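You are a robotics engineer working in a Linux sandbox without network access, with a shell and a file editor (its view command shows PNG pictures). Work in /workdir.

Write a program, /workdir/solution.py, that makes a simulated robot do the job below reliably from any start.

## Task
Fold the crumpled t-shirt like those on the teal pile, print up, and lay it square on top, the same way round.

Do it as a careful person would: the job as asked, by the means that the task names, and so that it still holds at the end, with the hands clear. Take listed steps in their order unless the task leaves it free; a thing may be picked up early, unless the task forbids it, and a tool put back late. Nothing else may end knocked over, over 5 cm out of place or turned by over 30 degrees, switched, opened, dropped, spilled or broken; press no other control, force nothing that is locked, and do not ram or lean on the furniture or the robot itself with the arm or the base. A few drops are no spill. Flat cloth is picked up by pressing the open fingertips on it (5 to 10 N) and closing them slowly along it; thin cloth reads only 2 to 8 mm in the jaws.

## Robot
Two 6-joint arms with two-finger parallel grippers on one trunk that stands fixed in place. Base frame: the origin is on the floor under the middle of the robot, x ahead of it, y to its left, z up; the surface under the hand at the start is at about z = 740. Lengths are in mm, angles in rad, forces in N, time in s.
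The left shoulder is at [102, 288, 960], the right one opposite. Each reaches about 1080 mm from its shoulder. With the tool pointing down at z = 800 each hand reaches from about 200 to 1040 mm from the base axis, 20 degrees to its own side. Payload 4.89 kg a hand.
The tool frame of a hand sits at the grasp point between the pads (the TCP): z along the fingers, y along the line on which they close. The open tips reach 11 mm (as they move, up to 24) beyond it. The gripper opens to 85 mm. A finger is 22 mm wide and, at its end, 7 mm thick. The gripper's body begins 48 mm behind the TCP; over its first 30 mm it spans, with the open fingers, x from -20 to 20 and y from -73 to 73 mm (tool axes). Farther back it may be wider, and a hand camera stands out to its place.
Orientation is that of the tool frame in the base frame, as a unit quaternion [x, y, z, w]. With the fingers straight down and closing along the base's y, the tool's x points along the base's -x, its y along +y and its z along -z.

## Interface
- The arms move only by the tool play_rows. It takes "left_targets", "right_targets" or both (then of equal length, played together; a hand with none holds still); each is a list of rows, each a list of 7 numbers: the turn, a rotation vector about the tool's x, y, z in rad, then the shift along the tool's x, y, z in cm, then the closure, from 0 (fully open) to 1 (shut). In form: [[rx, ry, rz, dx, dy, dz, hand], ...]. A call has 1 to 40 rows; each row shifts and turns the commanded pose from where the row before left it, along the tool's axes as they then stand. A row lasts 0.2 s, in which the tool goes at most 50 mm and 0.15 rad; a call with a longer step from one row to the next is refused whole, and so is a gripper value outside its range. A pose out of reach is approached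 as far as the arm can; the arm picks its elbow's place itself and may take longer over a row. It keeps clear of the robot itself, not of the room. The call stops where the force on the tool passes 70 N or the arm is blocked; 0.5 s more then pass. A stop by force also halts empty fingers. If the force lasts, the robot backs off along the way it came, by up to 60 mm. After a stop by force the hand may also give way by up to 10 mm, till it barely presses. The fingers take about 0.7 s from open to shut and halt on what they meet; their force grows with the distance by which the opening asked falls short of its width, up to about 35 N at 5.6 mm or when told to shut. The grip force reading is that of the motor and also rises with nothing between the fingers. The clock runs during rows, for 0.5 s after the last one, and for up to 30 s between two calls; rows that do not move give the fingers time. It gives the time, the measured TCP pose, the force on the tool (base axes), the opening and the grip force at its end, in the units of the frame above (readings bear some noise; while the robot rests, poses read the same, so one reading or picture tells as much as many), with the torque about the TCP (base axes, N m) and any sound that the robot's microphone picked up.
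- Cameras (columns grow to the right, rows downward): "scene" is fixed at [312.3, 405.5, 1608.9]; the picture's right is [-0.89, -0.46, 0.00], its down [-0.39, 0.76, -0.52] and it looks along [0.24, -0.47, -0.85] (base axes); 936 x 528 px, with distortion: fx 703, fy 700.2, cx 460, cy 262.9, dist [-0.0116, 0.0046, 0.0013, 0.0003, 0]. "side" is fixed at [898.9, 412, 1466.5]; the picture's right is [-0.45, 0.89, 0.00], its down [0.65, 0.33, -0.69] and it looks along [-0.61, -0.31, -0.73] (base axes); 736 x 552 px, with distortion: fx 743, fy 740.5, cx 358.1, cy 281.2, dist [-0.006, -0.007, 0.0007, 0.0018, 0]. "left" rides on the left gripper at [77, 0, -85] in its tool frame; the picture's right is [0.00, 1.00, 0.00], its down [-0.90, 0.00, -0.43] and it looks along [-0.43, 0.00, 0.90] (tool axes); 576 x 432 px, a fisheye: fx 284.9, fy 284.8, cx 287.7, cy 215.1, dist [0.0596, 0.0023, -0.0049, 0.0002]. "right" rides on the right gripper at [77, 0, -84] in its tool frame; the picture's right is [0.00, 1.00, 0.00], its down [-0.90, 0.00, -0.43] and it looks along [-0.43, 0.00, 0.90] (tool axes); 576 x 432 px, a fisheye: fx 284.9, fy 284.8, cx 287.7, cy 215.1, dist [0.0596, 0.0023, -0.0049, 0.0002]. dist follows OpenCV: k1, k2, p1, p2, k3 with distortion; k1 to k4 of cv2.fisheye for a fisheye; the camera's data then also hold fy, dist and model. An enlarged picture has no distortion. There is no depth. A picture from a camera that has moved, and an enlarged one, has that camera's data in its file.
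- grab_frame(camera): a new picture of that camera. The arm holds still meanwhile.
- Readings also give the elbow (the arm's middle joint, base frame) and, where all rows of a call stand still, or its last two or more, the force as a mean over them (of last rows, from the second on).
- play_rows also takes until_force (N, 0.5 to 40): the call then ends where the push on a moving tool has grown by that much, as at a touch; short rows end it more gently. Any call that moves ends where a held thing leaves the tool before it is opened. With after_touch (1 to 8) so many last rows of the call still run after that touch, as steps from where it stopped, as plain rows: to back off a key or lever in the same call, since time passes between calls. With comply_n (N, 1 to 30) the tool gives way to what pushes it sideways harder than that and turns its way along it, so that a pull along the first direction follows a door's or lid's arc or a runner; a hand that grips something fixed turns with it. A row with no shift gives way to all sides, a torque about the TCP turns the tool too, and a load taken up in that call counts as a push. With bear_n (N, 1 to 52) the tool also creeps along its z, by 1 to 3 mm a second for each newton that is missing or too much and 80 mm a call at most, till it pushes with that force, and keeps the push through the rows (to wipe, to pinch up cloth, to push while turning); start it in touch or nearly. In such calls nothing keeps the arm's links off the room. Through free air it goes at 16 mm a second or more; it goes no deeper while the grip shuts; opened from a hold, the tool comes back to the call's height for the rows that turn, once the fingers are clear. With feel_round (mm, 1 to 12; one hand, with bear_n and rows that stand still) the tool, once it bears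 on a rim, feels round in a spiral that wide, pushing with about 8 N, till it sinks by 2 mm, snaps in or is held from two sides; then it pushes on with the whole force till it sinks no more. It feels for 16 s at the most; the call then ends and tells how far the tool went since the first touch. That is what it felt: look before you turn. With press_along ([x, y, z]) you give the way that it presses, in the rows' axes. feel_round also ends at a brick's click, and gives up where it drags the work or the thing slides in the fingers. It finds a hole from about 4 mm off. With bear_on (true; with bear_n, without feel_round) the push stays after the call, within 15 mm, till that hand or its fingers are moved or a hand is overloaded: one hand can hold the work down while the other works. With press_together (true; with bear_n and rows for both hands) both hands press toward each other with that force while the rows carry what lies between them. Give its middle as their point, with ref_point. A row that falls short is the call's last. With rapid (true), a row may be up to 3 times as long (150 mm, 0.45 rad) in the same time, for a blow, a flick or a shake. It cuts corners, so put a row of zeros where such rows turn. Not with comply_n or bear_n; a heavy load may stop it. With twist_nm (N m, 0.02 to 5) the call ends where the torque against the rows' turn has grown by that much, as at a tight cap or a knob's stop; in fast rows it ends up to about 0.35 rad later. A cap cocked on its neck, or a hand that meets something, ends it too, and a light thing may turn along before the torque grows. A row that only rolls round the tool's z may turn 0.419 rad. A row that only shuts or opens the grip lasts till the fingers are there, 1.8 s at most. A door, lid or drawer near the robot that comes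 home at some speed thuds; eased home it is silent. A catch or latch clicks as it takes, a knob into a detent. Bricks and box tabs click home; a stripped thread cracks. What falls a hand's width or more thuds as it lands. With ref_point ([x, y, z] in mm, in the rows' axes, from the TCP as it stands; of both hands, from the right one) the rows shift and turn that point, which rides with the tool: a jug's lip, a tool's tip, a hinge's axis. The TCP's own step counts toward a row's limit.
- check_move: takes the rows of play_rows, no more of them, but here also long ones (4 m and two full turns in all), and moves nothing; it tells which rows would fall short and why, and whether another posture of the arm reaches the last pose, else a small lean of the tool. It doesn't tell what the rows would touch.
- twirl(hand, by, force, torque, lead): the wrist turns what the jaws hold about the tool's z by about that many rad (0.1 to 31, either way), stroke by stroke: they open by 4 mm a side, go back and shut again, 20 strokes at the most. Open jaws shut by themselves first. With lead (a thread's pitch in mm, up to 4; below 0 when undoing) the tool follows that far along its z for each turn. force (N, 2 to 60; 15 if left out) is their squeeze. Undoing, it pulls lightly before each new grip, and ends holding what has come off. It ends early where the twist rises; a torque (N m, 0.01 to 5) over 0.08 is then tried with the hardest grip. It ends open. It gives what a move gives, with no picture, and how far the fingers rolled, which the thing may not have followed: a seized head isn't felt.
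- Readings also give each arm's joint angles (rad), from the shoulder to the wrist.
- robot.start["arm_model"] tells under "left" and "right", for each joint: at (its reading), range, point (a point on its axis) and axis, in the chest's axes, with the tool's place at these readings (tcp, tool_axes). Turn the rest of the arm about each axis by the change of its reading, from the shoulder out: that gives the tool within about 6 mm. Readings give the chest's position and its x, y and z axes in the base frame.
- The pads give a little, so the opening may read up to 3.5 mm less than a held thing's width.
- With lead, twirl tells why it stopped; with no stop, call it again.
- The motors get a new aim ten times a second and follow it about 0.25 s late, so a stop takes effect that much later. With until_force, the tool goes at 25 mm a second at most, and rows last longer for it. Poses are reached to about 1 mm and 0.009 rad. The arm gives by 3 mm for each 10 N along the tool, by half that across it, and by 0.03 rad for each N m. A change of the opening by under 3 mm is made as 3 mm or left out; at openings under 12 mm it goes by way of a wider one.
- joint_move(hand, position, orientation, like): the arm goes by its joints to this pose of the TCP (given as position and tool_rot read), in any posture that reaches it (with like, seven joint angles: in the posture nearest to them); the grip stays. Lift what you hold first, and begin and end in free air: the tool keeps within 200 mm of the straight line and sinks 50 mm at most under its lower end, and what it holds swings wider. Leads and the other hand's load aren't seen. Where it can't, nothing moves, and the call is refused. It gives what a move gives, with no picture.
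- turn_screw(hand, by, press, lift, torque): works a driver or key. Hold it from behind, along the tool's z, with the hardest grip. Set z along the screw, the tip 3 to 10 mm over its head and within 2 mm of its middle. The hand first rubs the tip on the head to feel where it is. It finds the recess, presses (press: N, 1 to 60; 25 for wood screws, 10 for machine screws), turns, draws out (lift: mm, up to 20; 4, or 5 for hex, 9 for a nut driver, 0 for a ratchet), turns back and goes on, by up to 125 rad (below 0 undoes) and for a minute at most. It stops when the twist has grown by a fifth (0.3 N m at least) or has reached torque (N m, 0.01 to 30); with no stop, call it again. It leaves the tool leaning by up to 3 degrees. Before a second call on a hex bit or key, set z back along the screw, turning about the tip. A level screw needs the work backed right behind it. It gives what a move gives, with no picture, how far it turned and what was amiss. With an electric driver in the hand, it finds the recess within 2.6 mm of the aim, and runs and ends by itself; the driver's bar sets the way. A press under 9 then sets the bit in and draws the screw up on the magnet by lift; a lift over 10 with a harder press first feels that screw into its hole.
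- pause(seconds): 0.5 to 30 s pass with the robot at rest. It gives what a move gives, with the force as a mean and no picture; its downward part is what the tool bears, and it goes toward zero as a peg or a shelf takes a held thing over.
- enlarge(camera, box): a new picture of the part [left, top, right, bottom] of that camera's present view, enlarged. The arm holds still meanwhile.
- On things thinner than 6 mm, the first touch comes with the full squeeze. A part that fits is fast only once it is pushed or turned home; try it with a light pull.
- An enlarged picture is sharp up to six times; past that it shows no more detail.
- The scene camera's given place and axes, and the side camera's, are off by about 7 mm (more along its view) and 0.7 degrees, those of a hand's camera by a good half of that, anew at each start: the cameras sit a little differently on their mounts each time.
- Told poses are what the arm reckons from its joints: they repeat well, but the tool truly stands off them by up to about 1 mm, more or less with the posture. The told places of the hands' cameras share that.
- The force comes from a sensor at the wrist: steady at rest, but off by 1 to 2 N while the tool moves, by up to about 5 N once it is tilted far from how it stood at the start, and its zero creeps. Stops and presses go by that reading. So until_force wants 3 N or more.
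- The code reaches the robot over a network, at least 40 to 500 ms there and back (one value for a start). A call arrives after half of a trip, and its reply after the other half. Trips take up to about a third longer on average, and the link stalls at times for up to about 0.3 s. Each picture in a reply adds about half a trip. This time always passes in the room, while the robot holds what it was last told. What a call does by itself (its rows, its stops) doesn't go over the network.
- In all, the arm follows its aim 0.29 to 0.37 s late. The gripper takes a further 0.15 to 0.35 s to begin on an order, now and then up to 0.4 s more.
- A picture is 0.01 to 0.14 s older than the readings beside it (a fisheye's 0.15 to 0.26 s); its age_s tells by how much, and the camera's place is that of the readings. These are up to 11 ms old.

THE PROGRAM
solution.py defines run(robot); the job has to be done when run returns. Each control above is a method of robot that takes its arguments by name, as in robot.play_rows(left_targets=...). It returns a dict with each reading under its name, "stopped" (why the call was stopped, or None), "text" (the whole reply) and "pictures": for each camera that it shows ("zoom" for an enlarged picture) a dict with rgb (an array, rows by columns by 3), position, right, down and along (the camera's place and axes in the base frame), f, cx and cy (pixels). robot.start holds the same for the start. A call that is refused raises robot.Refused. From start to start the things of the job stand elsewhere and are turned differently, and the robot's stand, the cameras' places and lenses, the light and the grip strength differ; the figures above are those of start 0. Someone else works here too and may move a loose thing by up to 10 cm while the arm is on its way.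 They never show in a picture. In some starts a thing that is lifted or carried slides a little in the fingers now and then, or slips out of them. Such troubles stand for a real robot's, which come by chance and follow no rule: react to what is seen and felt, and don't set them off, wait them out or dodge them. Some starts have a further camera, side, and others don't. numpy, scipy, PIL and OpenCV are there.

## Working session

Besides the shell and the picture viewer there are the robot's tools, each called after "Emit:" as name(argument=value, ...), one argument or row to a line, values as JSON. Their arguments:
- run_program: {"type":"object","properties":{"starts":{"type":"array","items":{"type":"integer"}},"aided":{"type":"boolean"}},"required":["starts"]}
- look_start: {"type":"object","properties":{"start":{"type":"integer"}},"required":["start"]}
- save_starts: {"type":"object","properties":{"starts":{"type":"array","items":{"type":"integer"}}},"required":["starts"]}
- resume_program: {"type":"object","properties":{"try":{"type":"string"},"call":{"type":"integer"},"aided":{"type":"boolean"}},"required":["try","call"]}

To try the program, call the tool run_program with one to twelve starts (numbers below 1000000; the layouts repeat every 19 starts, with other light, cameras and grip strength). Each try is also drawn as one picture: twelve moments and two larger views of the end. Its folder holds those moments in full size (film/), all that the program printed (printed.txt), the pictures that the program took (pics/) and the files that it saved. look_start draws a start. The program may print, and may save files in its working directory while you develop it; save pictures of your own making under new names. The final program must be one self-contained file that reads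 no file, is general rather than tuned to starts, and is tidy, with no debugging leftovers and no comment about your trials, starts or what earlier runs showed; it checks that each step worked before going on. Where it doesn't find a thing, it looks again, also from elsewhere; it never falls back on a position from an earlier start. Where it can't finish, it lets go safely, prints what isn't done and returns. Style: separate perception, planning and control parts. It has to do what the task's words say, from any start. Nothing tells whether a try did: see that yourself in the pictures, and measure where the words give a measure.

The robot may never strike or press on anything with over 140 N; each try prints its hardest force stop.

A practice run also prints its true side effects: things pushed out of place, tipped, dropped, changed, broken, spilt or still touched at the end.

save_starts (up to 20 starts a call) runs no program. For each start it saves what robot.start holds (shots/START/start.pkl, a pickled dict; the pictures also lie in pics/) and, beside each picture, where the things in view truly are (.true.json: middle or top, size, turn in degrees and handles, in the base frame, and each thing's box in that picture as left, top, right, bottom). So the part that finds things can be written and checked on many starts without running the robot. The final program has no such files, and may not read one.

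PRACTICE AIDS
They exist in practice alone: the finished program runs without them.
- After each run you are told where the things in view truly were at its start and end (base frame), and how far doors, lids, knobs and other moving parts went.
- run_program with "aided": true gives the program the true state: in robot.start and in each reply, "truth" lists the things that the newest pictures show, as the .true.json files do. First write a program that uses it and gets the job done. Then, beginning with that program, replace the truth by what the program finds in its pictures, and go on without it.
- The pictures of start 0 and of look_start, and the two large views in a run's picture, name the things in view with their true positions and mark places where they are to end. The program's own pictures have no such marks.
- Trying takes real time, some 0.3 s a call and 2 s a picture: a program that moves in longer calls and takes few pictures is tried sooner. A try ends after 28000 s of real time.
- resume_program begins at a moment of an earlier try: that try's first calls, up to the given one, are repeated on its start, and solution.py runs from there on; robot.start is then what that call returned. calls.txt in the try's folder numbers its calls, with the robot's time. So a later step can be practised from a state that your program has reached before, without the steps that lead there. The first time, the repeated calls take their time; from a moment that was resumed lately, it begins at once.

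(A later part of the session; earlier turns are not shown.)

View /workdir/v/all_scene.png

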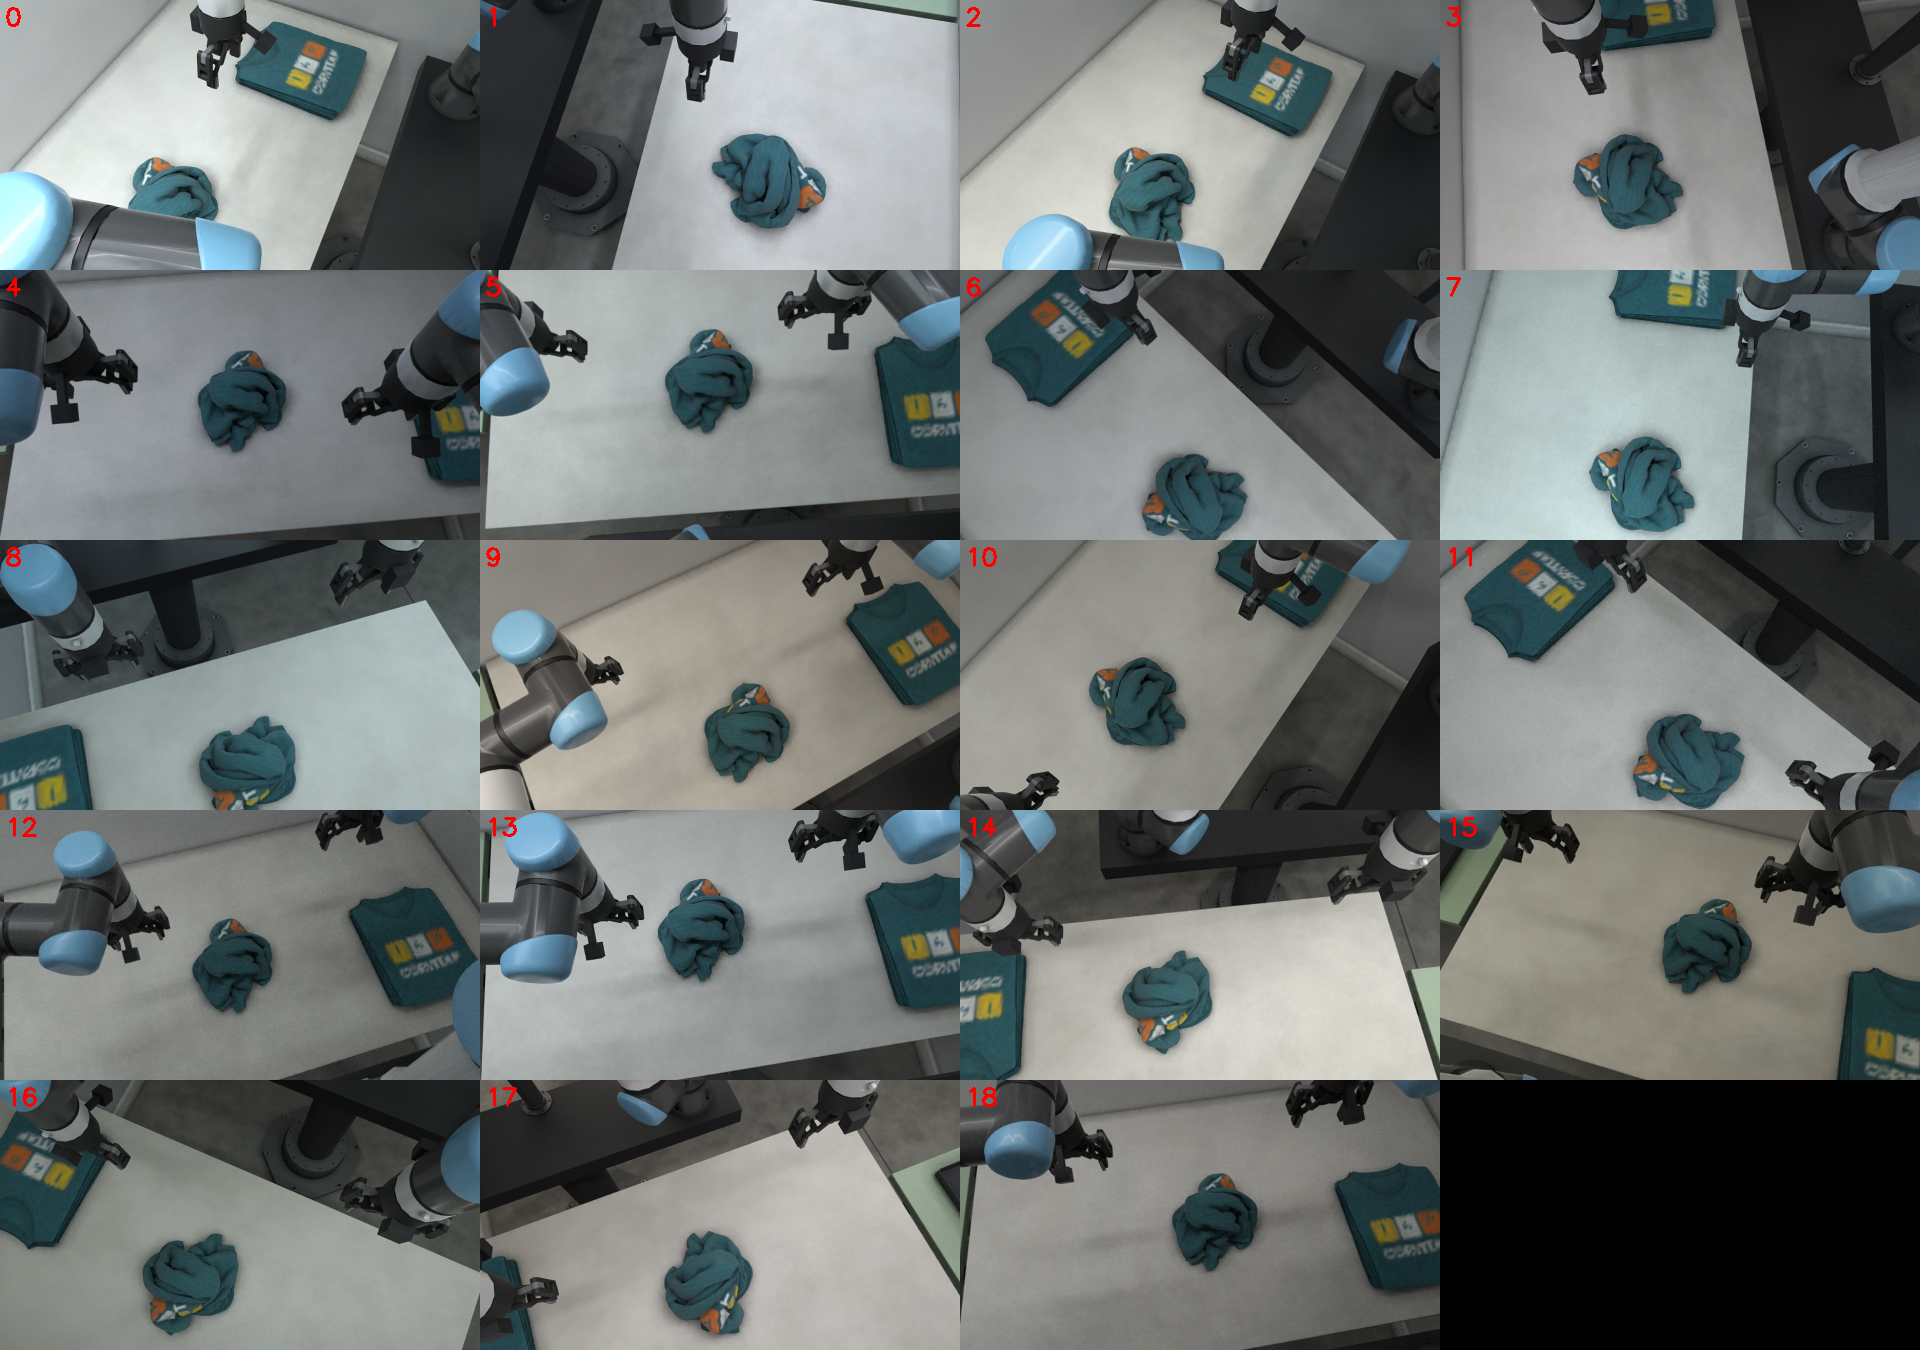

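View /workdir/v/all_left.png

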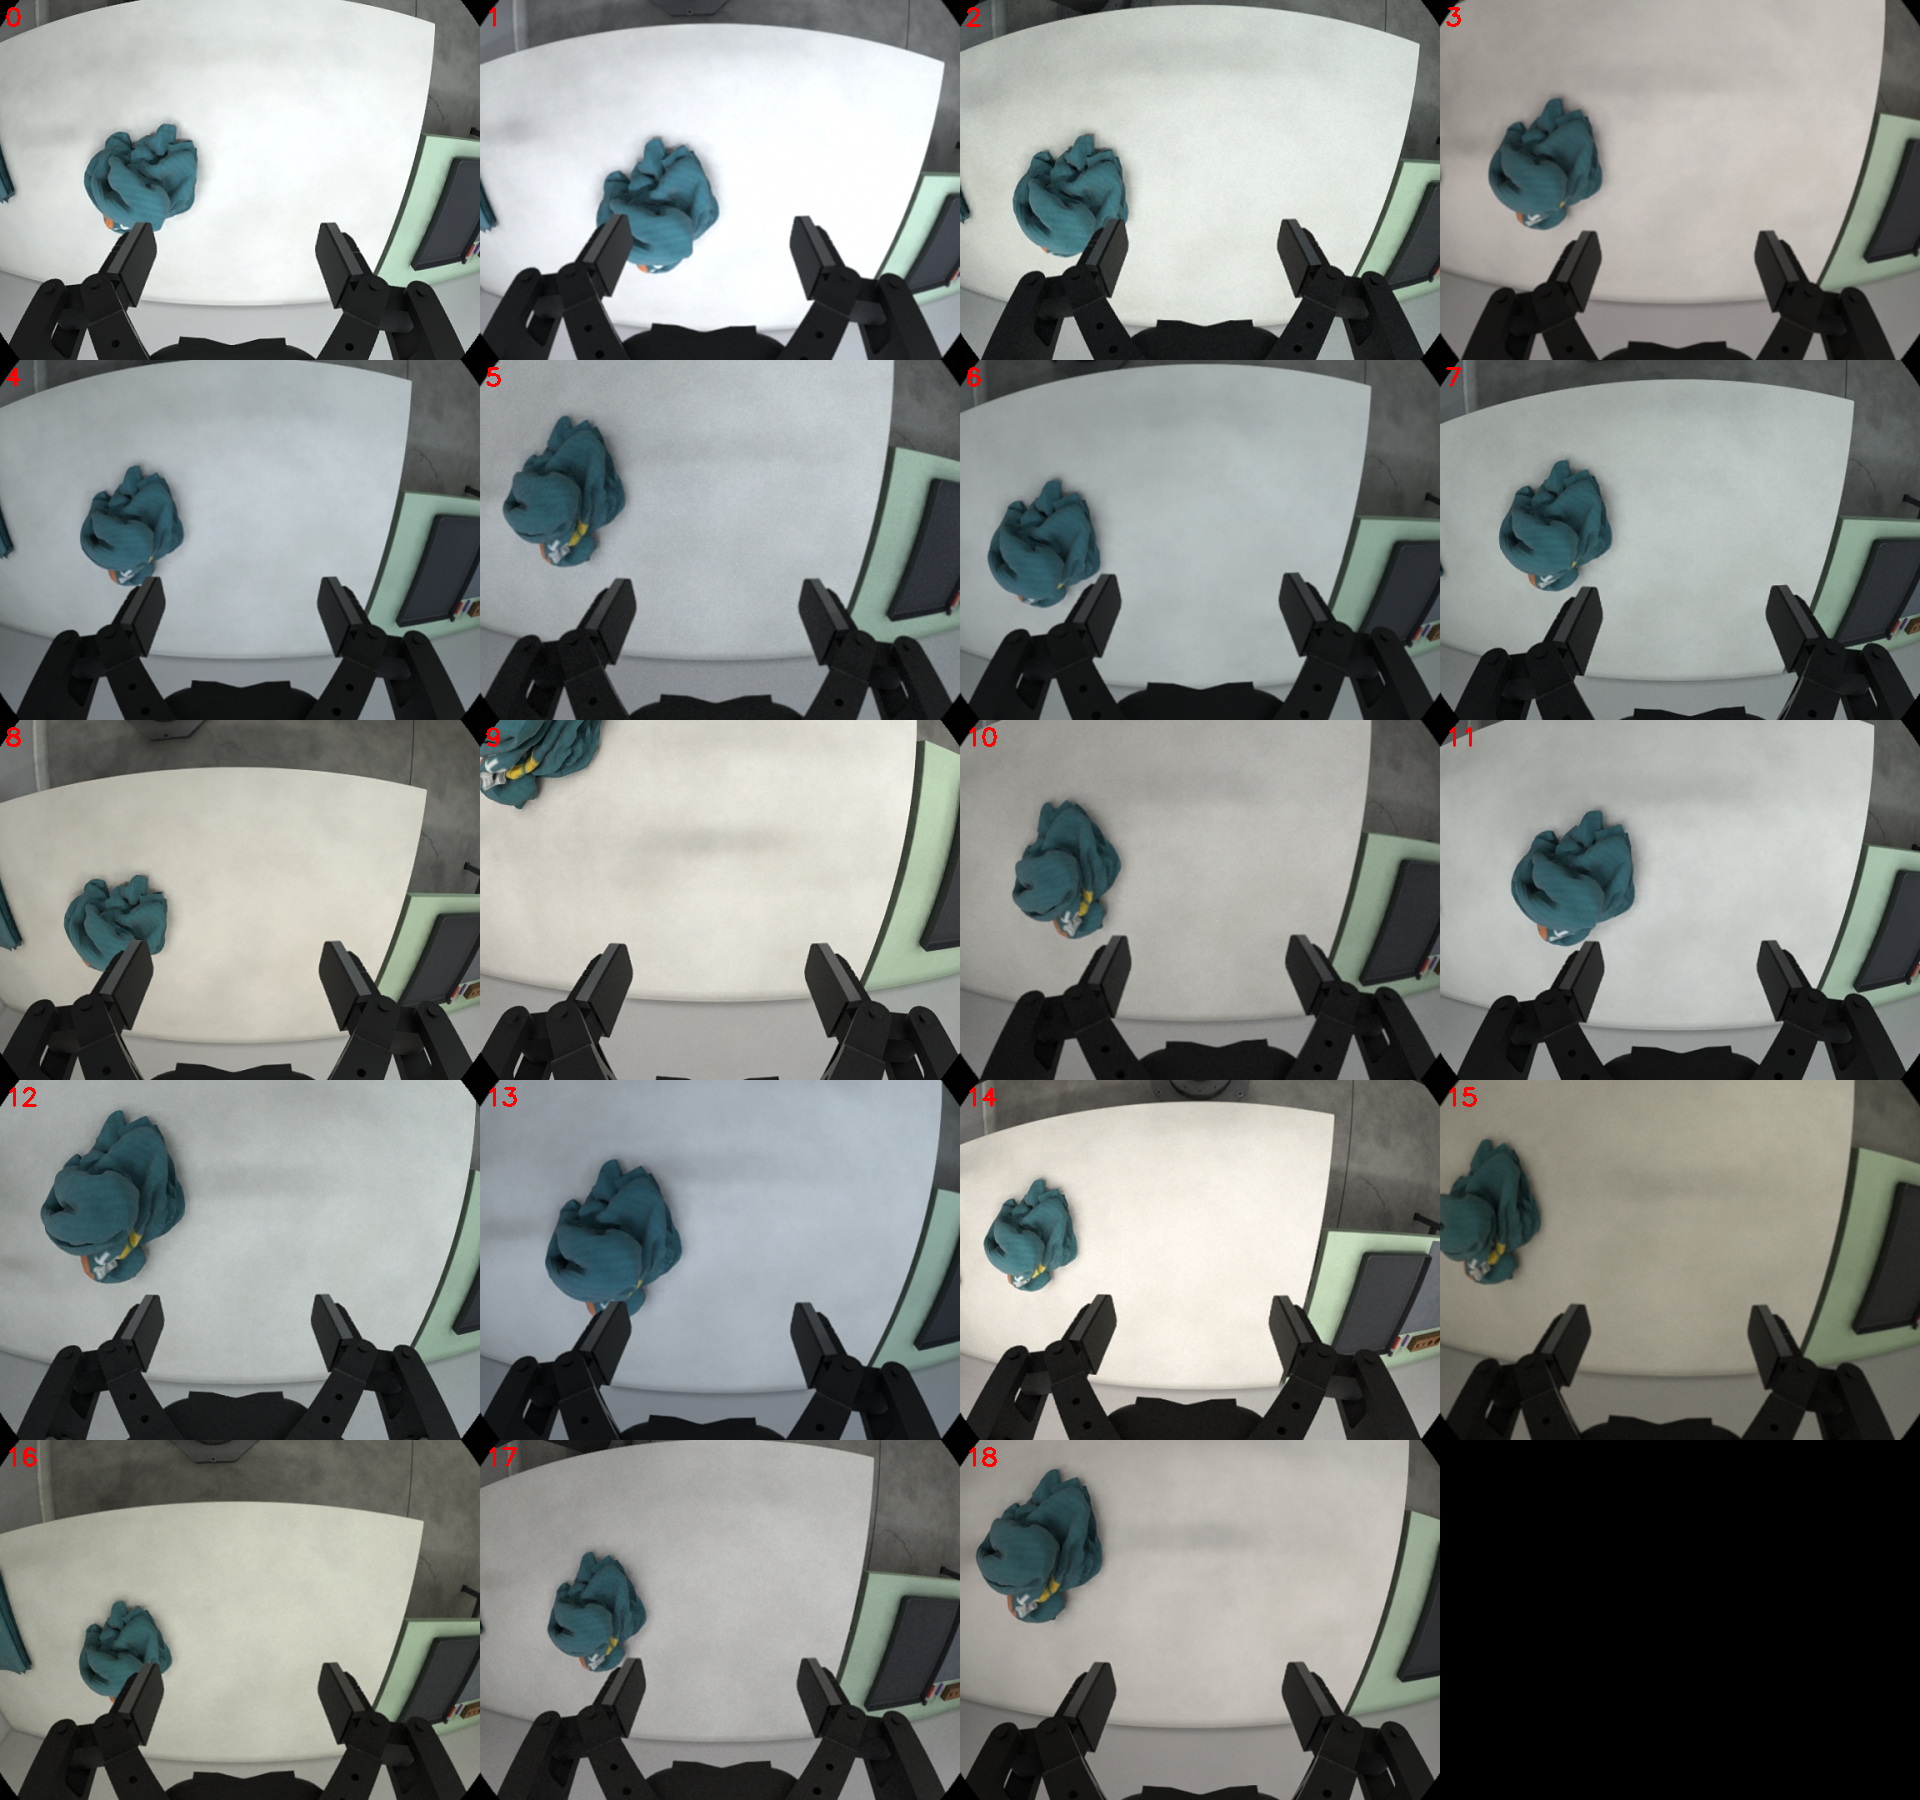

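View /workdir/v/all_right.png

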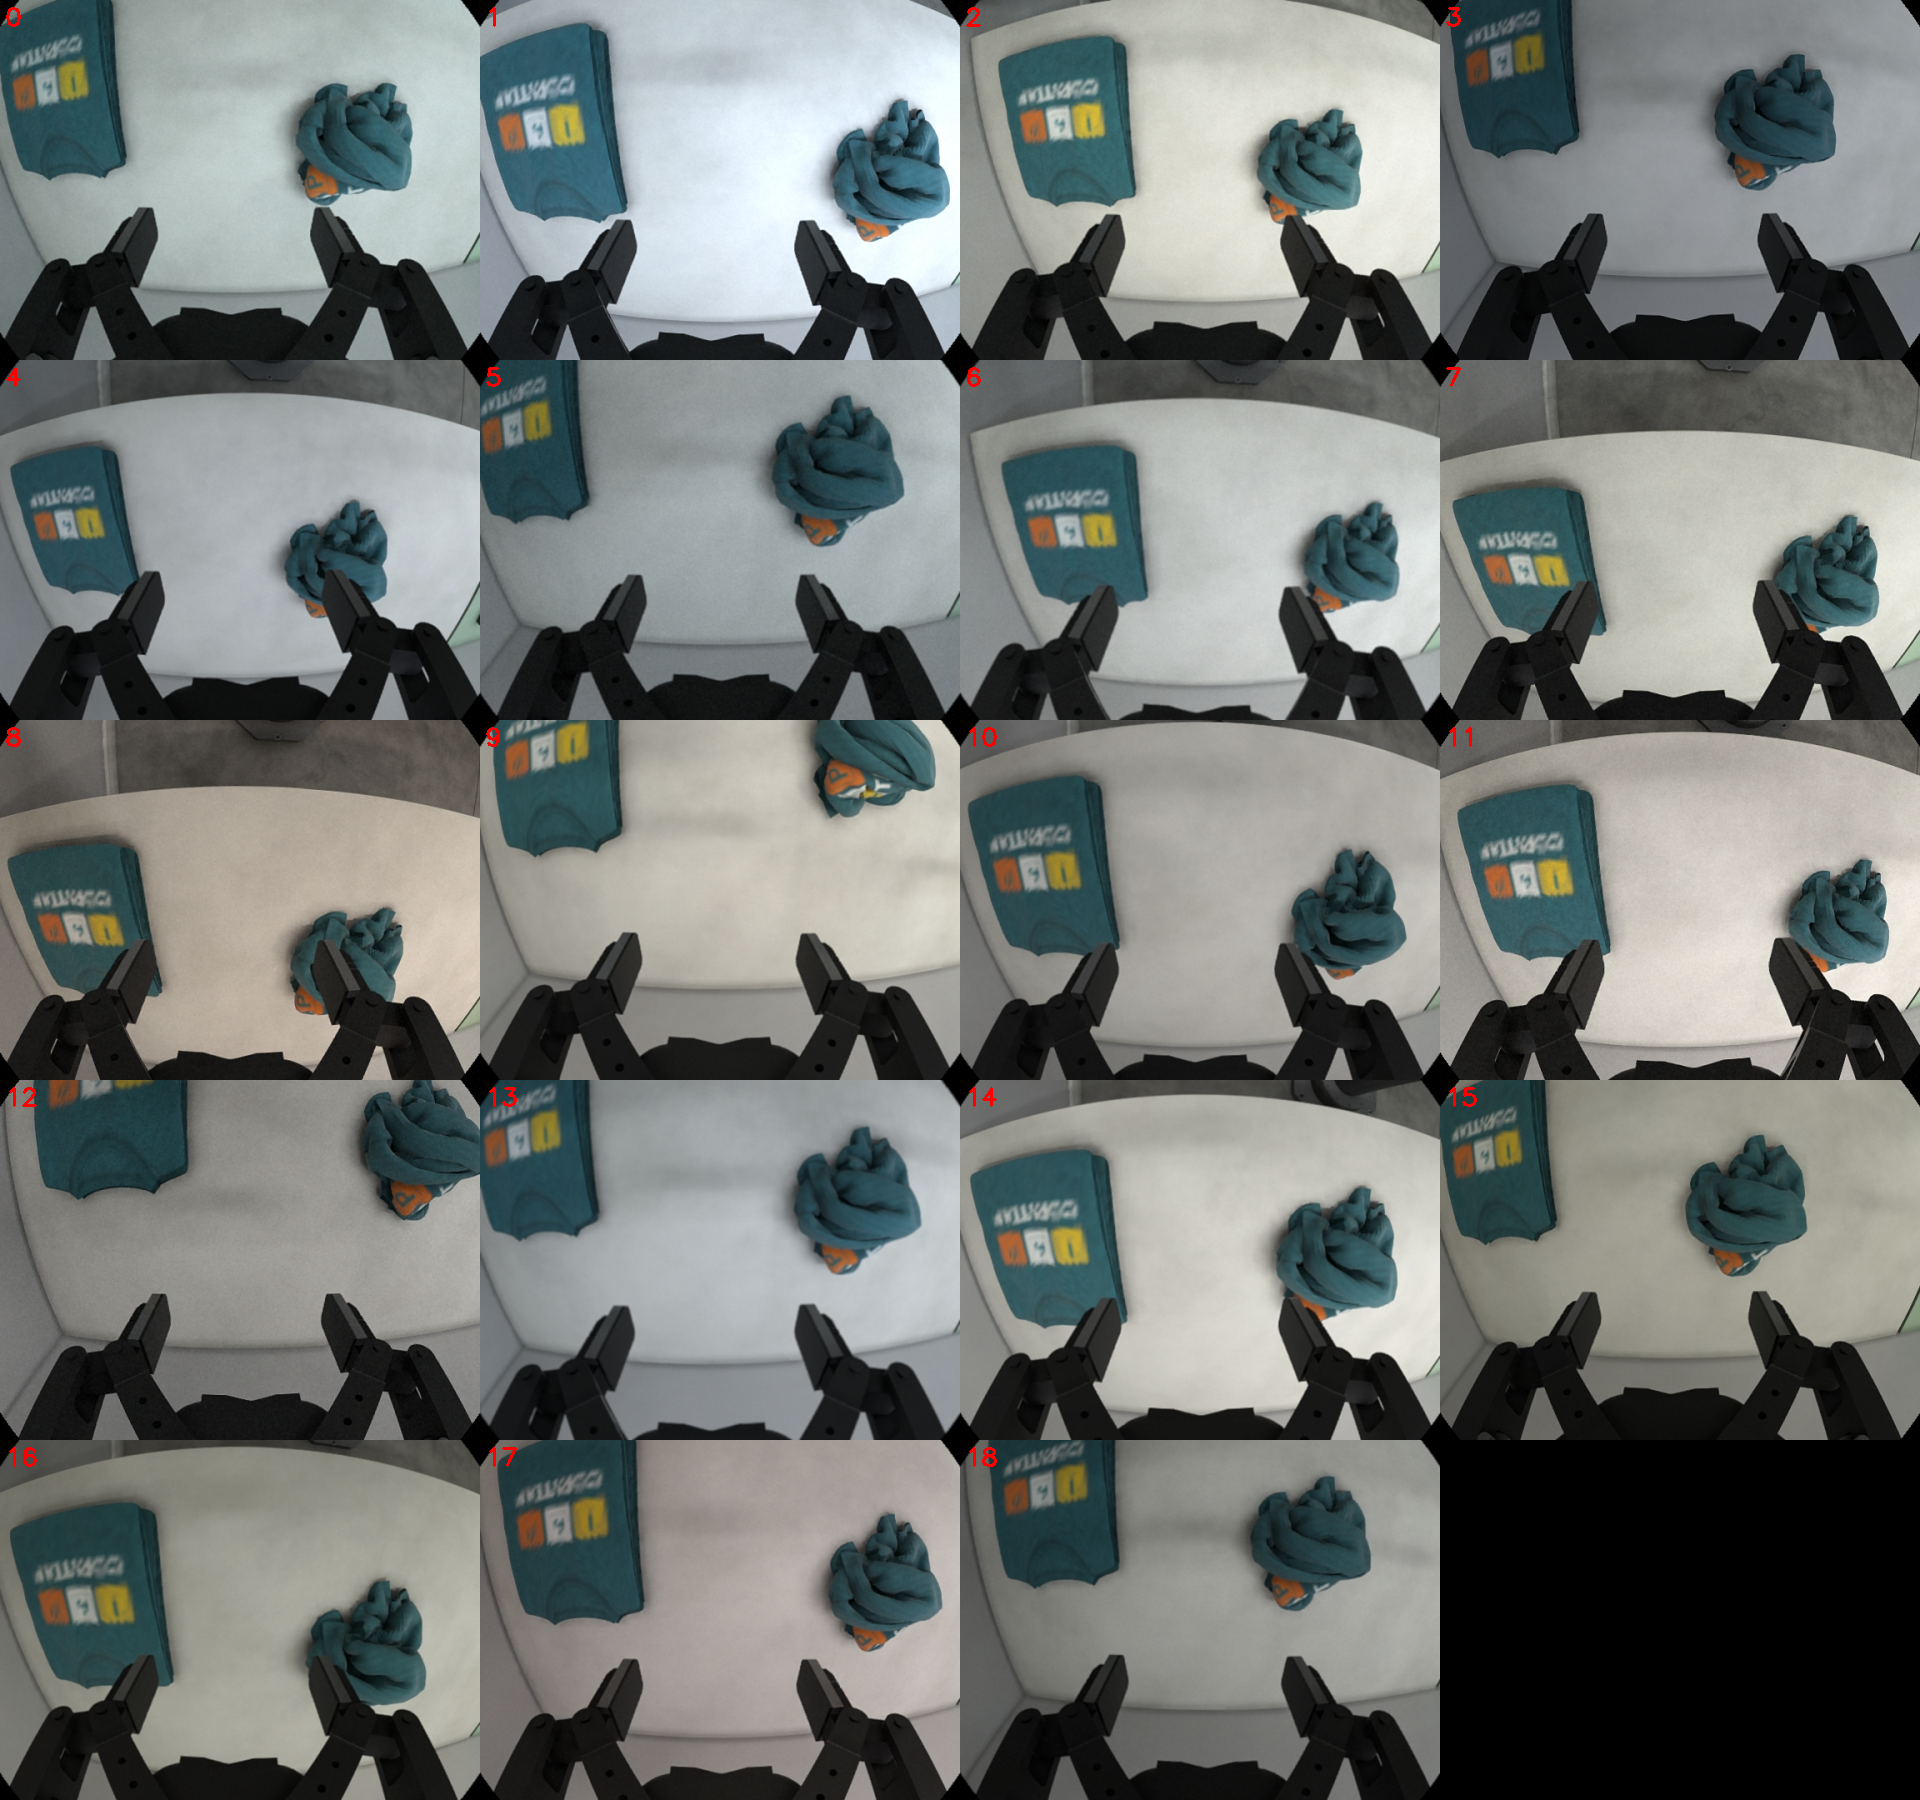

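```bash
cd /workdir; cat > devlib.py <<'EOF'
import pickle, numpy as np, cv2, json, glob, os
def load_pic(path):
    d=json.load(open(path.replace('.png','.json')))
    d={k:(np.array(v,float) if isinstance(v,list) else v) for k,v in d.items()}
    d['rgb']=cv2.imread(path)[:,:,::-1].copy()
    return d
def start(i): return pickle.load(open(f'/workdir/shots/{i}/start.pkl','rb'))
def project(p,P):
    P=np.asarray(P,float)-p['position']
    x=P@p['right'];y=P@p['down'];z=P@p['along']
    k=p.get('dist'); fy=p.get('fy',p['f'])
    if p.get('model')=='fisheye':
        r=np.hypot(x,y); th=np.arctan2(r,z); t2=th*th
        d=th*(1+t2*(k[0]+t2*(k[1]+t2*(k[2]+t2*k[3]))))/np.maximum(r,1e-9)
        u,v=x*d,y*d; ok=th<1.25
    else:
        ok=z>1; z=np.maximum(z,1); u,v=x/z,y/z; r2=u*u+v*v; ok&=r2<1.2
        if k is not None:
            g=1+r2*(k[0]+r2*(k[1]+r2*k[4]))
            u,v=u*g+2*k[2]*u*v+k[3]*(r2+2*u*u), v*g+k[2]*(r2+2*v*v)+2*k[3]*u*v
    return np.where(ok,u*p['f']+p['cx'],-1e4),np.where(ok,v*fy+p['cy'],-1e4)
def ortho(p,z=740,xr=(150,1250),yr=(-1200,1000),s=2.0,grid=True):
    xs=np.arange(xr[1],xr[0],-s); ys=np.arange(yr[1],yr[0],-s)
    X,Y=np.meshgrid(xs,ys,indexing='ij')
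    u,v=project(p,np.stack([X,Y,X*0+z],-1))
    im=cv2.remap(np.ascontiguousarray(p['rgb'][:,:,::-1]),u.astype('f4'),v.astype('f4'),cv2.INTER_LINEAR)
    if grid:
        for x in range(int(np.ceil(xr[0]/100))*100,int(xr[1]),100):
            r=int((xr[1]-x)/s); cv2.putText(im,str(x),(0,r+4),0,0.35,(0,0,255),1)
            for y in range(int(np.ceil(yr[0]/100))*100,int(yr[1]),100):
                c=int((yr[1]-y)/s); cv2.circle(im,(c,r),1,(0,0,255),-1)
        for y in range(int(np.ceil(yr[0]/100))*100,int(yr[1]),100):
            c=int((yr[1]-y)/s); cv2.putText(im,str(y),(c-12,10),0,0.35,(0,0,255),1)
    return im
def sheet(ims,cols,w=None,labels=None):
    out=[]
    for i,im in enumerate(ims):
        if w: im=cv2.resize(im,(w,int(im.shape[0]*w/im.shape[1])),interpolation=cv2.INTER_AREA)
        im=np.ascontiguousarray(im).copy()
        if labels: cv2.putText(im,str(labels[i]),(4,16),0,0.5,(0,0,255),1)
        out.append(im)
    H=max(i.shape[0] for i in out);W=max(i.shape[1] for i in out)
    out=[cv2.copyMakeBorder(i,0,H-i.shape[0],0,W-i.shape[1],0) for i in out]
    while len(out)%cols: out.append(out[0]*0)
    return np.vstack([np.hstack(out[r:r+cols]) for r in range(0,len(out),cols)])
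EOF
python3 -c "
from devlib import *
s=start(8)
cv2.imwrite('v/a.png',np.vstack([ortho(s['pictures']['left']),ortho(s['pictures']['right'])]))
for i in range(19):
    t={}
    for f in glob.glob(f'shots/{i}/pics/*.true.json'):
        for th in json.load(open(f))['things']: t[(th['name'],th['centre'][2])]=th['centre']
    print(i,t)
"
```

```text
0 {('teal t-shirt', 781.0): [607.0, 203.0, 781.0]}
1 {('teal t-shirt', 781.0): [724.0, 5.0, 781.0], ('folded teal t-shirt', 769.0): [652.0, -624.0, 769.0], ('folded teal t-shirt', 749.0): [669.0, -619.0, 749.0]}
2 {('teal t-shirt', 781.0): [582.0, 185.0, 781.0], ('folded teal t-shirt', 769.0): [502.0, -324.0, 769.0]}
3 {('teal t-shirt', 781.0): [571.0, 191.0, 781.0]}
4 {('teal t-shirt', 781.0): [738.0, 65.0, 781.0]}
5 {('teal t-shirt', 781.0): [545.0, 225.0, 781.0]}
6 {('teal t-shirt', 781.0): [700.0, 162.0, 781.0], ('folded teal t-shirt', 769.0): [652.0, -424.0, 769.0], ('folded teal t-shirt', 749.0): [669.0, -419.0, 749.0]}
7 {('teal t-shirt', 781.0): [765.0, 75.0, 781.0], ('folded teal t-shirt', 769.0): [752.0, -524.0, 769.0], ('folded teal t-shirt', 749.0): [769.0, -519.0, 749.0]}
8 {('teal t-shirt', 781.0): [764.0, 43.0, 781.0], ('folded teal t-shirt', 769.0): [702.0, -474.0, 769.0], ('folded teal t-shirt', 749.0): [719.0, -469.0, 749.0]}
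9 {('teal t-shirt', 781.0): [441.0, 62.0, 781.0]}
10 {('teal t-shirt', 781.0): [735.0, 71.0, 781.0], ('folded teal t-shirt', 769.0): [652.0, -524.0, 769.0], ('folded teal t-shirt', 749.0): [669.0, -519.0, 749.0]}
11 {('teal t-shirt', 781.0): [678.0, 37.0, 781.0], ('folded teal t-shirt', 769.0): [602.0, -574.0, 769.0], ('folded teal t-shirt', 749.0): [619.0, -569.0, 749.0]}
12 {('teal t-shirt', 781.0): [535.0, -89.0, 781.0], ('folded teal t-shirt', 769.0): [452.0, -624.0, 769.0], ('folded teal t-shirt', 749.0): [469.0, -619.0, 749.0]}
13 {('teal t-shirt', 781.0): [623.0, 32.0, 781.0]}
14 {('teal t-shirt', 781.0): [559.0, -394.0, 781.0], ('folded teal t-shirt', 769.0): [552.0, -924.0, 769.0], ('folded teal t-shirt', 749.0): [569.0, -919.0, 749.0]}
15 {('teal t-shirt', 781.0): [571.0, 1.0, 781.0]}
16 {('teal t-shirt', 781.0): [783.0, -172.0, 781.0], ('folded teal t-shirt', 769.0): [702.0, -674.0, 769.0], ('folded teal t-shirt', 749.0): [719.0, -669.0, 749.0]}
17 {('teal t-shirt', 781.0): [596.0, 273.0, 781.0], ('folded teal t-shirt', 769.0): [502.0, -324.0, 769.0], ('folded teal t-shirt', 749.0): [519.0, -319.0, 749.0]}
18 {('teal t-shirt', 781.0): [545.0, -18.0, 781.0]}
```

View /workdir/v/a.png

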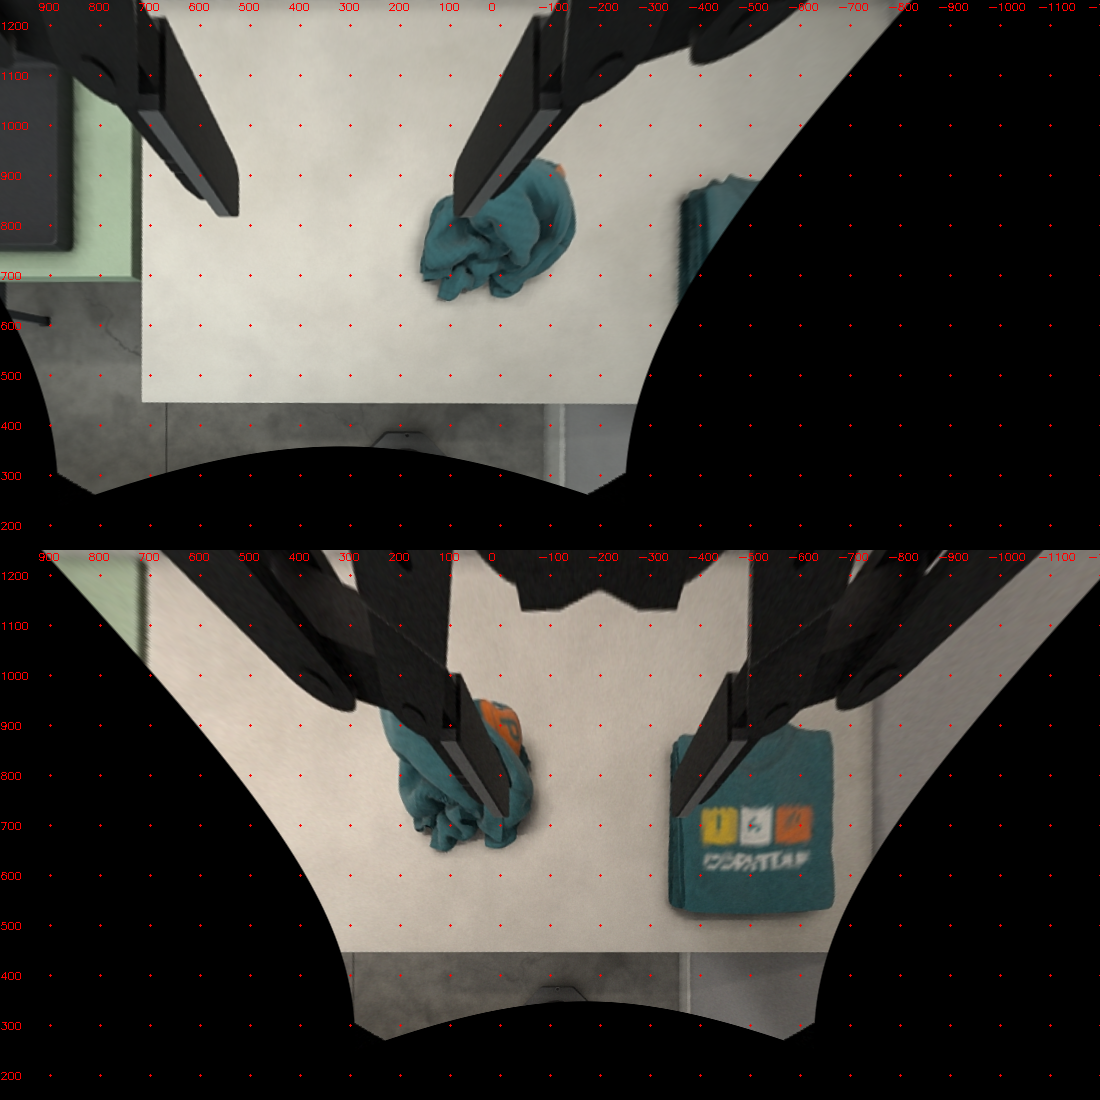

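```bash
cd /workdir; cat > solution.py <<'EOF'
import time, os, sys, numpy as np
from scipy.spatial.transform import Rotation as Rot, Slerp
DOWN=Rot.from_quat([0,1,0,0])
def down(yaw=0,tilt=0): return Rot.from_euler('z',yaw)*Rot.from_euler('y',-tilt)*DOWN
class Bot:
    def __init__(s,r): s.r=r; s.st=r.start; s.grip={'left':0,'right':0}; s.t0=time.time()
    def pose(s,h): return np.array(s.st[h+'_position'],float),Rot.from_quat(s.st[h+'_tool_rot'])
    def log(s,tag):
        st=s.st
        print(f"{tag} real {time.time()-s.t0:.0f} clock {st['clock']} stop {st['stopped']}",*[(h[0],st[h+'_position'],st[h+'_contact_force'],st[h+'_finger_gap']) for h in ('left','right')],list(st['pictures']),flush=True)
    def move(s,goals,step=45,**kw):
        n=1
        for h,(p,R,g) in goals.items():
            p0,R0=s.pose(h); n=max(n,int(np.ceil(np.linalg.norm(np.array(p)-p0)/step)),int(np.ceil((R0.inv()*R).magnitude()/0.14)))
        a={}
        for h,(p,R,g) in goals.items():
            p0,R0=s.pose(h); d=(np.array(p)-p0)/n; w=(R0.inv()*R).as_rotvec()/n; rows=[]
            for i in range(n):
                rows.append([*w,*(R0.inv().apply(d)/10),g]); R0=R0*Rot.from_rotvec(w)
            a[h+'_targets']=[[float(x) for x in r] for r in rows]; s.grip[h]=g
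        s.st=s.r.play_rows(**a,**kw); s.log('move')
def run(robot):
    print(os.getcwd(),os.uname(),os.listdir('.'),os.path.exists('/workdir/devlib.py'),dir(robot))
    b=Bot(robot)
    t=[t for t in robot.start['truth'] if t['name']=='teal t-shirt'][0] if isinstance(robot.start['truth'],list) else None
    print(robot.start['truth'])
    c=np.array(t['centre'])
    b.move({'left':([c[0],c[1],950],down(),0),'right':([500,c[1]-500,1100],down(),0)})
    b.move({'left':([c[0],c[1],820],down(),0)})
    b.move({'left':([c[0],c[1],820],down(),1)})
    print(b.st['text'])
    b.move({'left':([c[0],c[1],1200],down(),1)})
    for cam in ('scene','right','side'):
        r=robot.grab_frame(camera=cam); print(time.time()-b.t0,r.get('truth'))
    b.move({'left':([c[0],c[1],1500],down(),1),'right':([c[0],c[1]-550,1100],Rot.from_euler('x',1.3)*down(np.pi/2),0)})
    for cam in ('scene','right','side'):
        r=robot.grab_frame(camera=cam); print(time.time()-b.t0,r.get('truth'))
    b.st=robot.pause(seconds=2); b.log('pause'); print(b.st['text'])
EOF
```

```text
(no output)
```

Emit:
run_program(
  starts=[0],
  aided=true,
)

```text
start 0: the program ran to its end; ended at 15 s after 12 calls; force stops 0; side effects: shop tee is still touched; picture: runs/002_start0/film.png
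truly, at the start (base frame, mm): teal t-shirt middle [607.0, 203.0, 781.0], its own corners (two of the hem, then the upper outer ends) [[494.0, 290.0, 742.0], [614.0, 220.0, 741.0], [500.0, 159.0, 743.0], [569.0, 300.0, 741.0]], the middle of its top edge [736.0, 146.0, 749.0], 13% lying open
truly, at the end (base frame, mm): teal t-shirt middle [607.0, 199.0, 1218.0], its own corners (two of the hem, then the upper outer ends) [[508.0, 194.0, 1113.0], [612.0, 187.0, 1204.0], [608.0, 130.0, 1068.0], [562.0, 224.0, 1007.0]], the middle of its top edge [662.0, 251.0, 1039.0], 8% lying open; folded teal t-shirt middle [502.0, -374.0, 769.0], turned -89.0 degrees; folded teal t-shirt middle [519.0, -369.0, 749.0], turned -91.0 degrees
yaw': -89.0, 'tilt': 0, 'foot_top_z': [760.0, 779.0]}, {'name': 'folded teal t-shirt', 'centre': [519.0, -369.0, 749.0], 'size': [286.0, 372.0, 20.0], 'yaw': -91.0, 'tilt': 0, 'foot_top_z': [736.0, 762.0]}]
91.33931255340576 [{'name': 'teal t-shirt', 'centre': [606.0, 199.0, 1218.0], 'corners': [[490.0, 194.0, 1138.0], [607.0, 84.0, 1087.0], [708.0, 205.0, 1037.0], [628.0, 321.0, 1052.0]], 'top_z': 1408.0, 'own_corners': [[508.0, 192.0, 1112.0], [612.0, 187.0, 1203.0], [604.0, 130.0, 1069.0], [563.0, 227.0, 1007.0]], 'lies_open': 0.08, 'neck': [658.0, 252.0, 1038.0]}, {'name': 'folded teal t-shirt', 'centre': [502.0, -374.0, 769.0], 'size': [286.0, 372.0, 20.0], 'yaw': -89.0, 'tilt': 0, 'foot_top_z': [760.0, 779.0]}, {'name': 'folded teal t-shirt', 'centre': [519.0, -369.0, 749.0], 'size': [286.0, 372.0, 20.0], 'yaw': -91.0, 'tilt': 0, 'foot_top_z': [736.0, 762.0]}]
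93.75005316734314 [{'name': 'teal t-shirt', 'centre': [606.0, 199.0, 1218.0], 'corners': [[487.0, 194.0, 1140.0], [608.0, 86.0, 1086.0], [711.0, 203.0, 1038.0], [628.0, 320.0, 1051.0]], 'top_z': 1408.0, 'own_corners': [[506.0, 192.0, 1113.0], [611.0, 187.0, 1203.0], [605.0, 132.0, 1068.0], [561.0, 225.0, 1007.0]], 'lies_open': 0.08, 'neck': [661.0, 252.0, 1039.0]}, {'name': 'folded teal t-shirt', 'centre': [502.0, -374.0, 769.0], 'size': [286.0, 372.0, 20.0], 'yaw': -89.0, 'tilt': 0, 'foot_top_z': [760.0, 779.0]}, {'name': 'folded teal t-shirt', 'centre': [519.0, -369.0, 749.0], 'size': [286.0, 372.0, 20.0], 'yaw': -91.0, 'tilt': 0, 'foot_top_z': [736.0, 762.0]}]
pause real 116 clock 15.2 stop None ('l', [606.5, 202.6, 1385.1], [0.4, -0.4, -1.3], 9.7) ('r', [569.1, -329.0, 1099.8], [-0.2, -0.3, -0.3], 85.1) []
clock: 15.2
left_position: [606.5, 202.6, 1385.1]
left_tool_rot: [-0.001, 1.0, -0.001, 0.002]
left_contact_force: [0.4, -0.4, -1.3]
left_mean force: [0.24, -0.49, -1.32]
left_ft_torque: [0.06, 0.07, 0.03]
left_finger_gap: 9.7
left_grip_force: 34.4
left_joint angles: [0.148, 0.606, 0.0, 0.021, 0.63, 1.571, 0.15]
left_elbow: [297.9, 377.2, 1309.0]
right_position: [569.1, -329.0, 1099.8]
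right_tool_rot: [-0.398, 0.811, 0.301, 0.304]
right_contact_force: [-0.2, -0.3, -0.3]
right_mean force: [-0.09, -0.3, -0.23]
right_ft_torque: [0.03, -0.02, 0.01]
right_finger_gap: 85.1
right_grip_force: 0.1
right_joint angles: [-0.489, -0.091, 0.0, 1.95, 1.672, 0.7, -1.489]
right_elbow: [29.8, -396.0, 1383.0]
chest position: [-0.1, -0.0, 960.1]
chest axes: [[1.0, 0.0, 0.0], [0.0, 1.0, 0.0], [0.0, 0.0, 1.0]]
```

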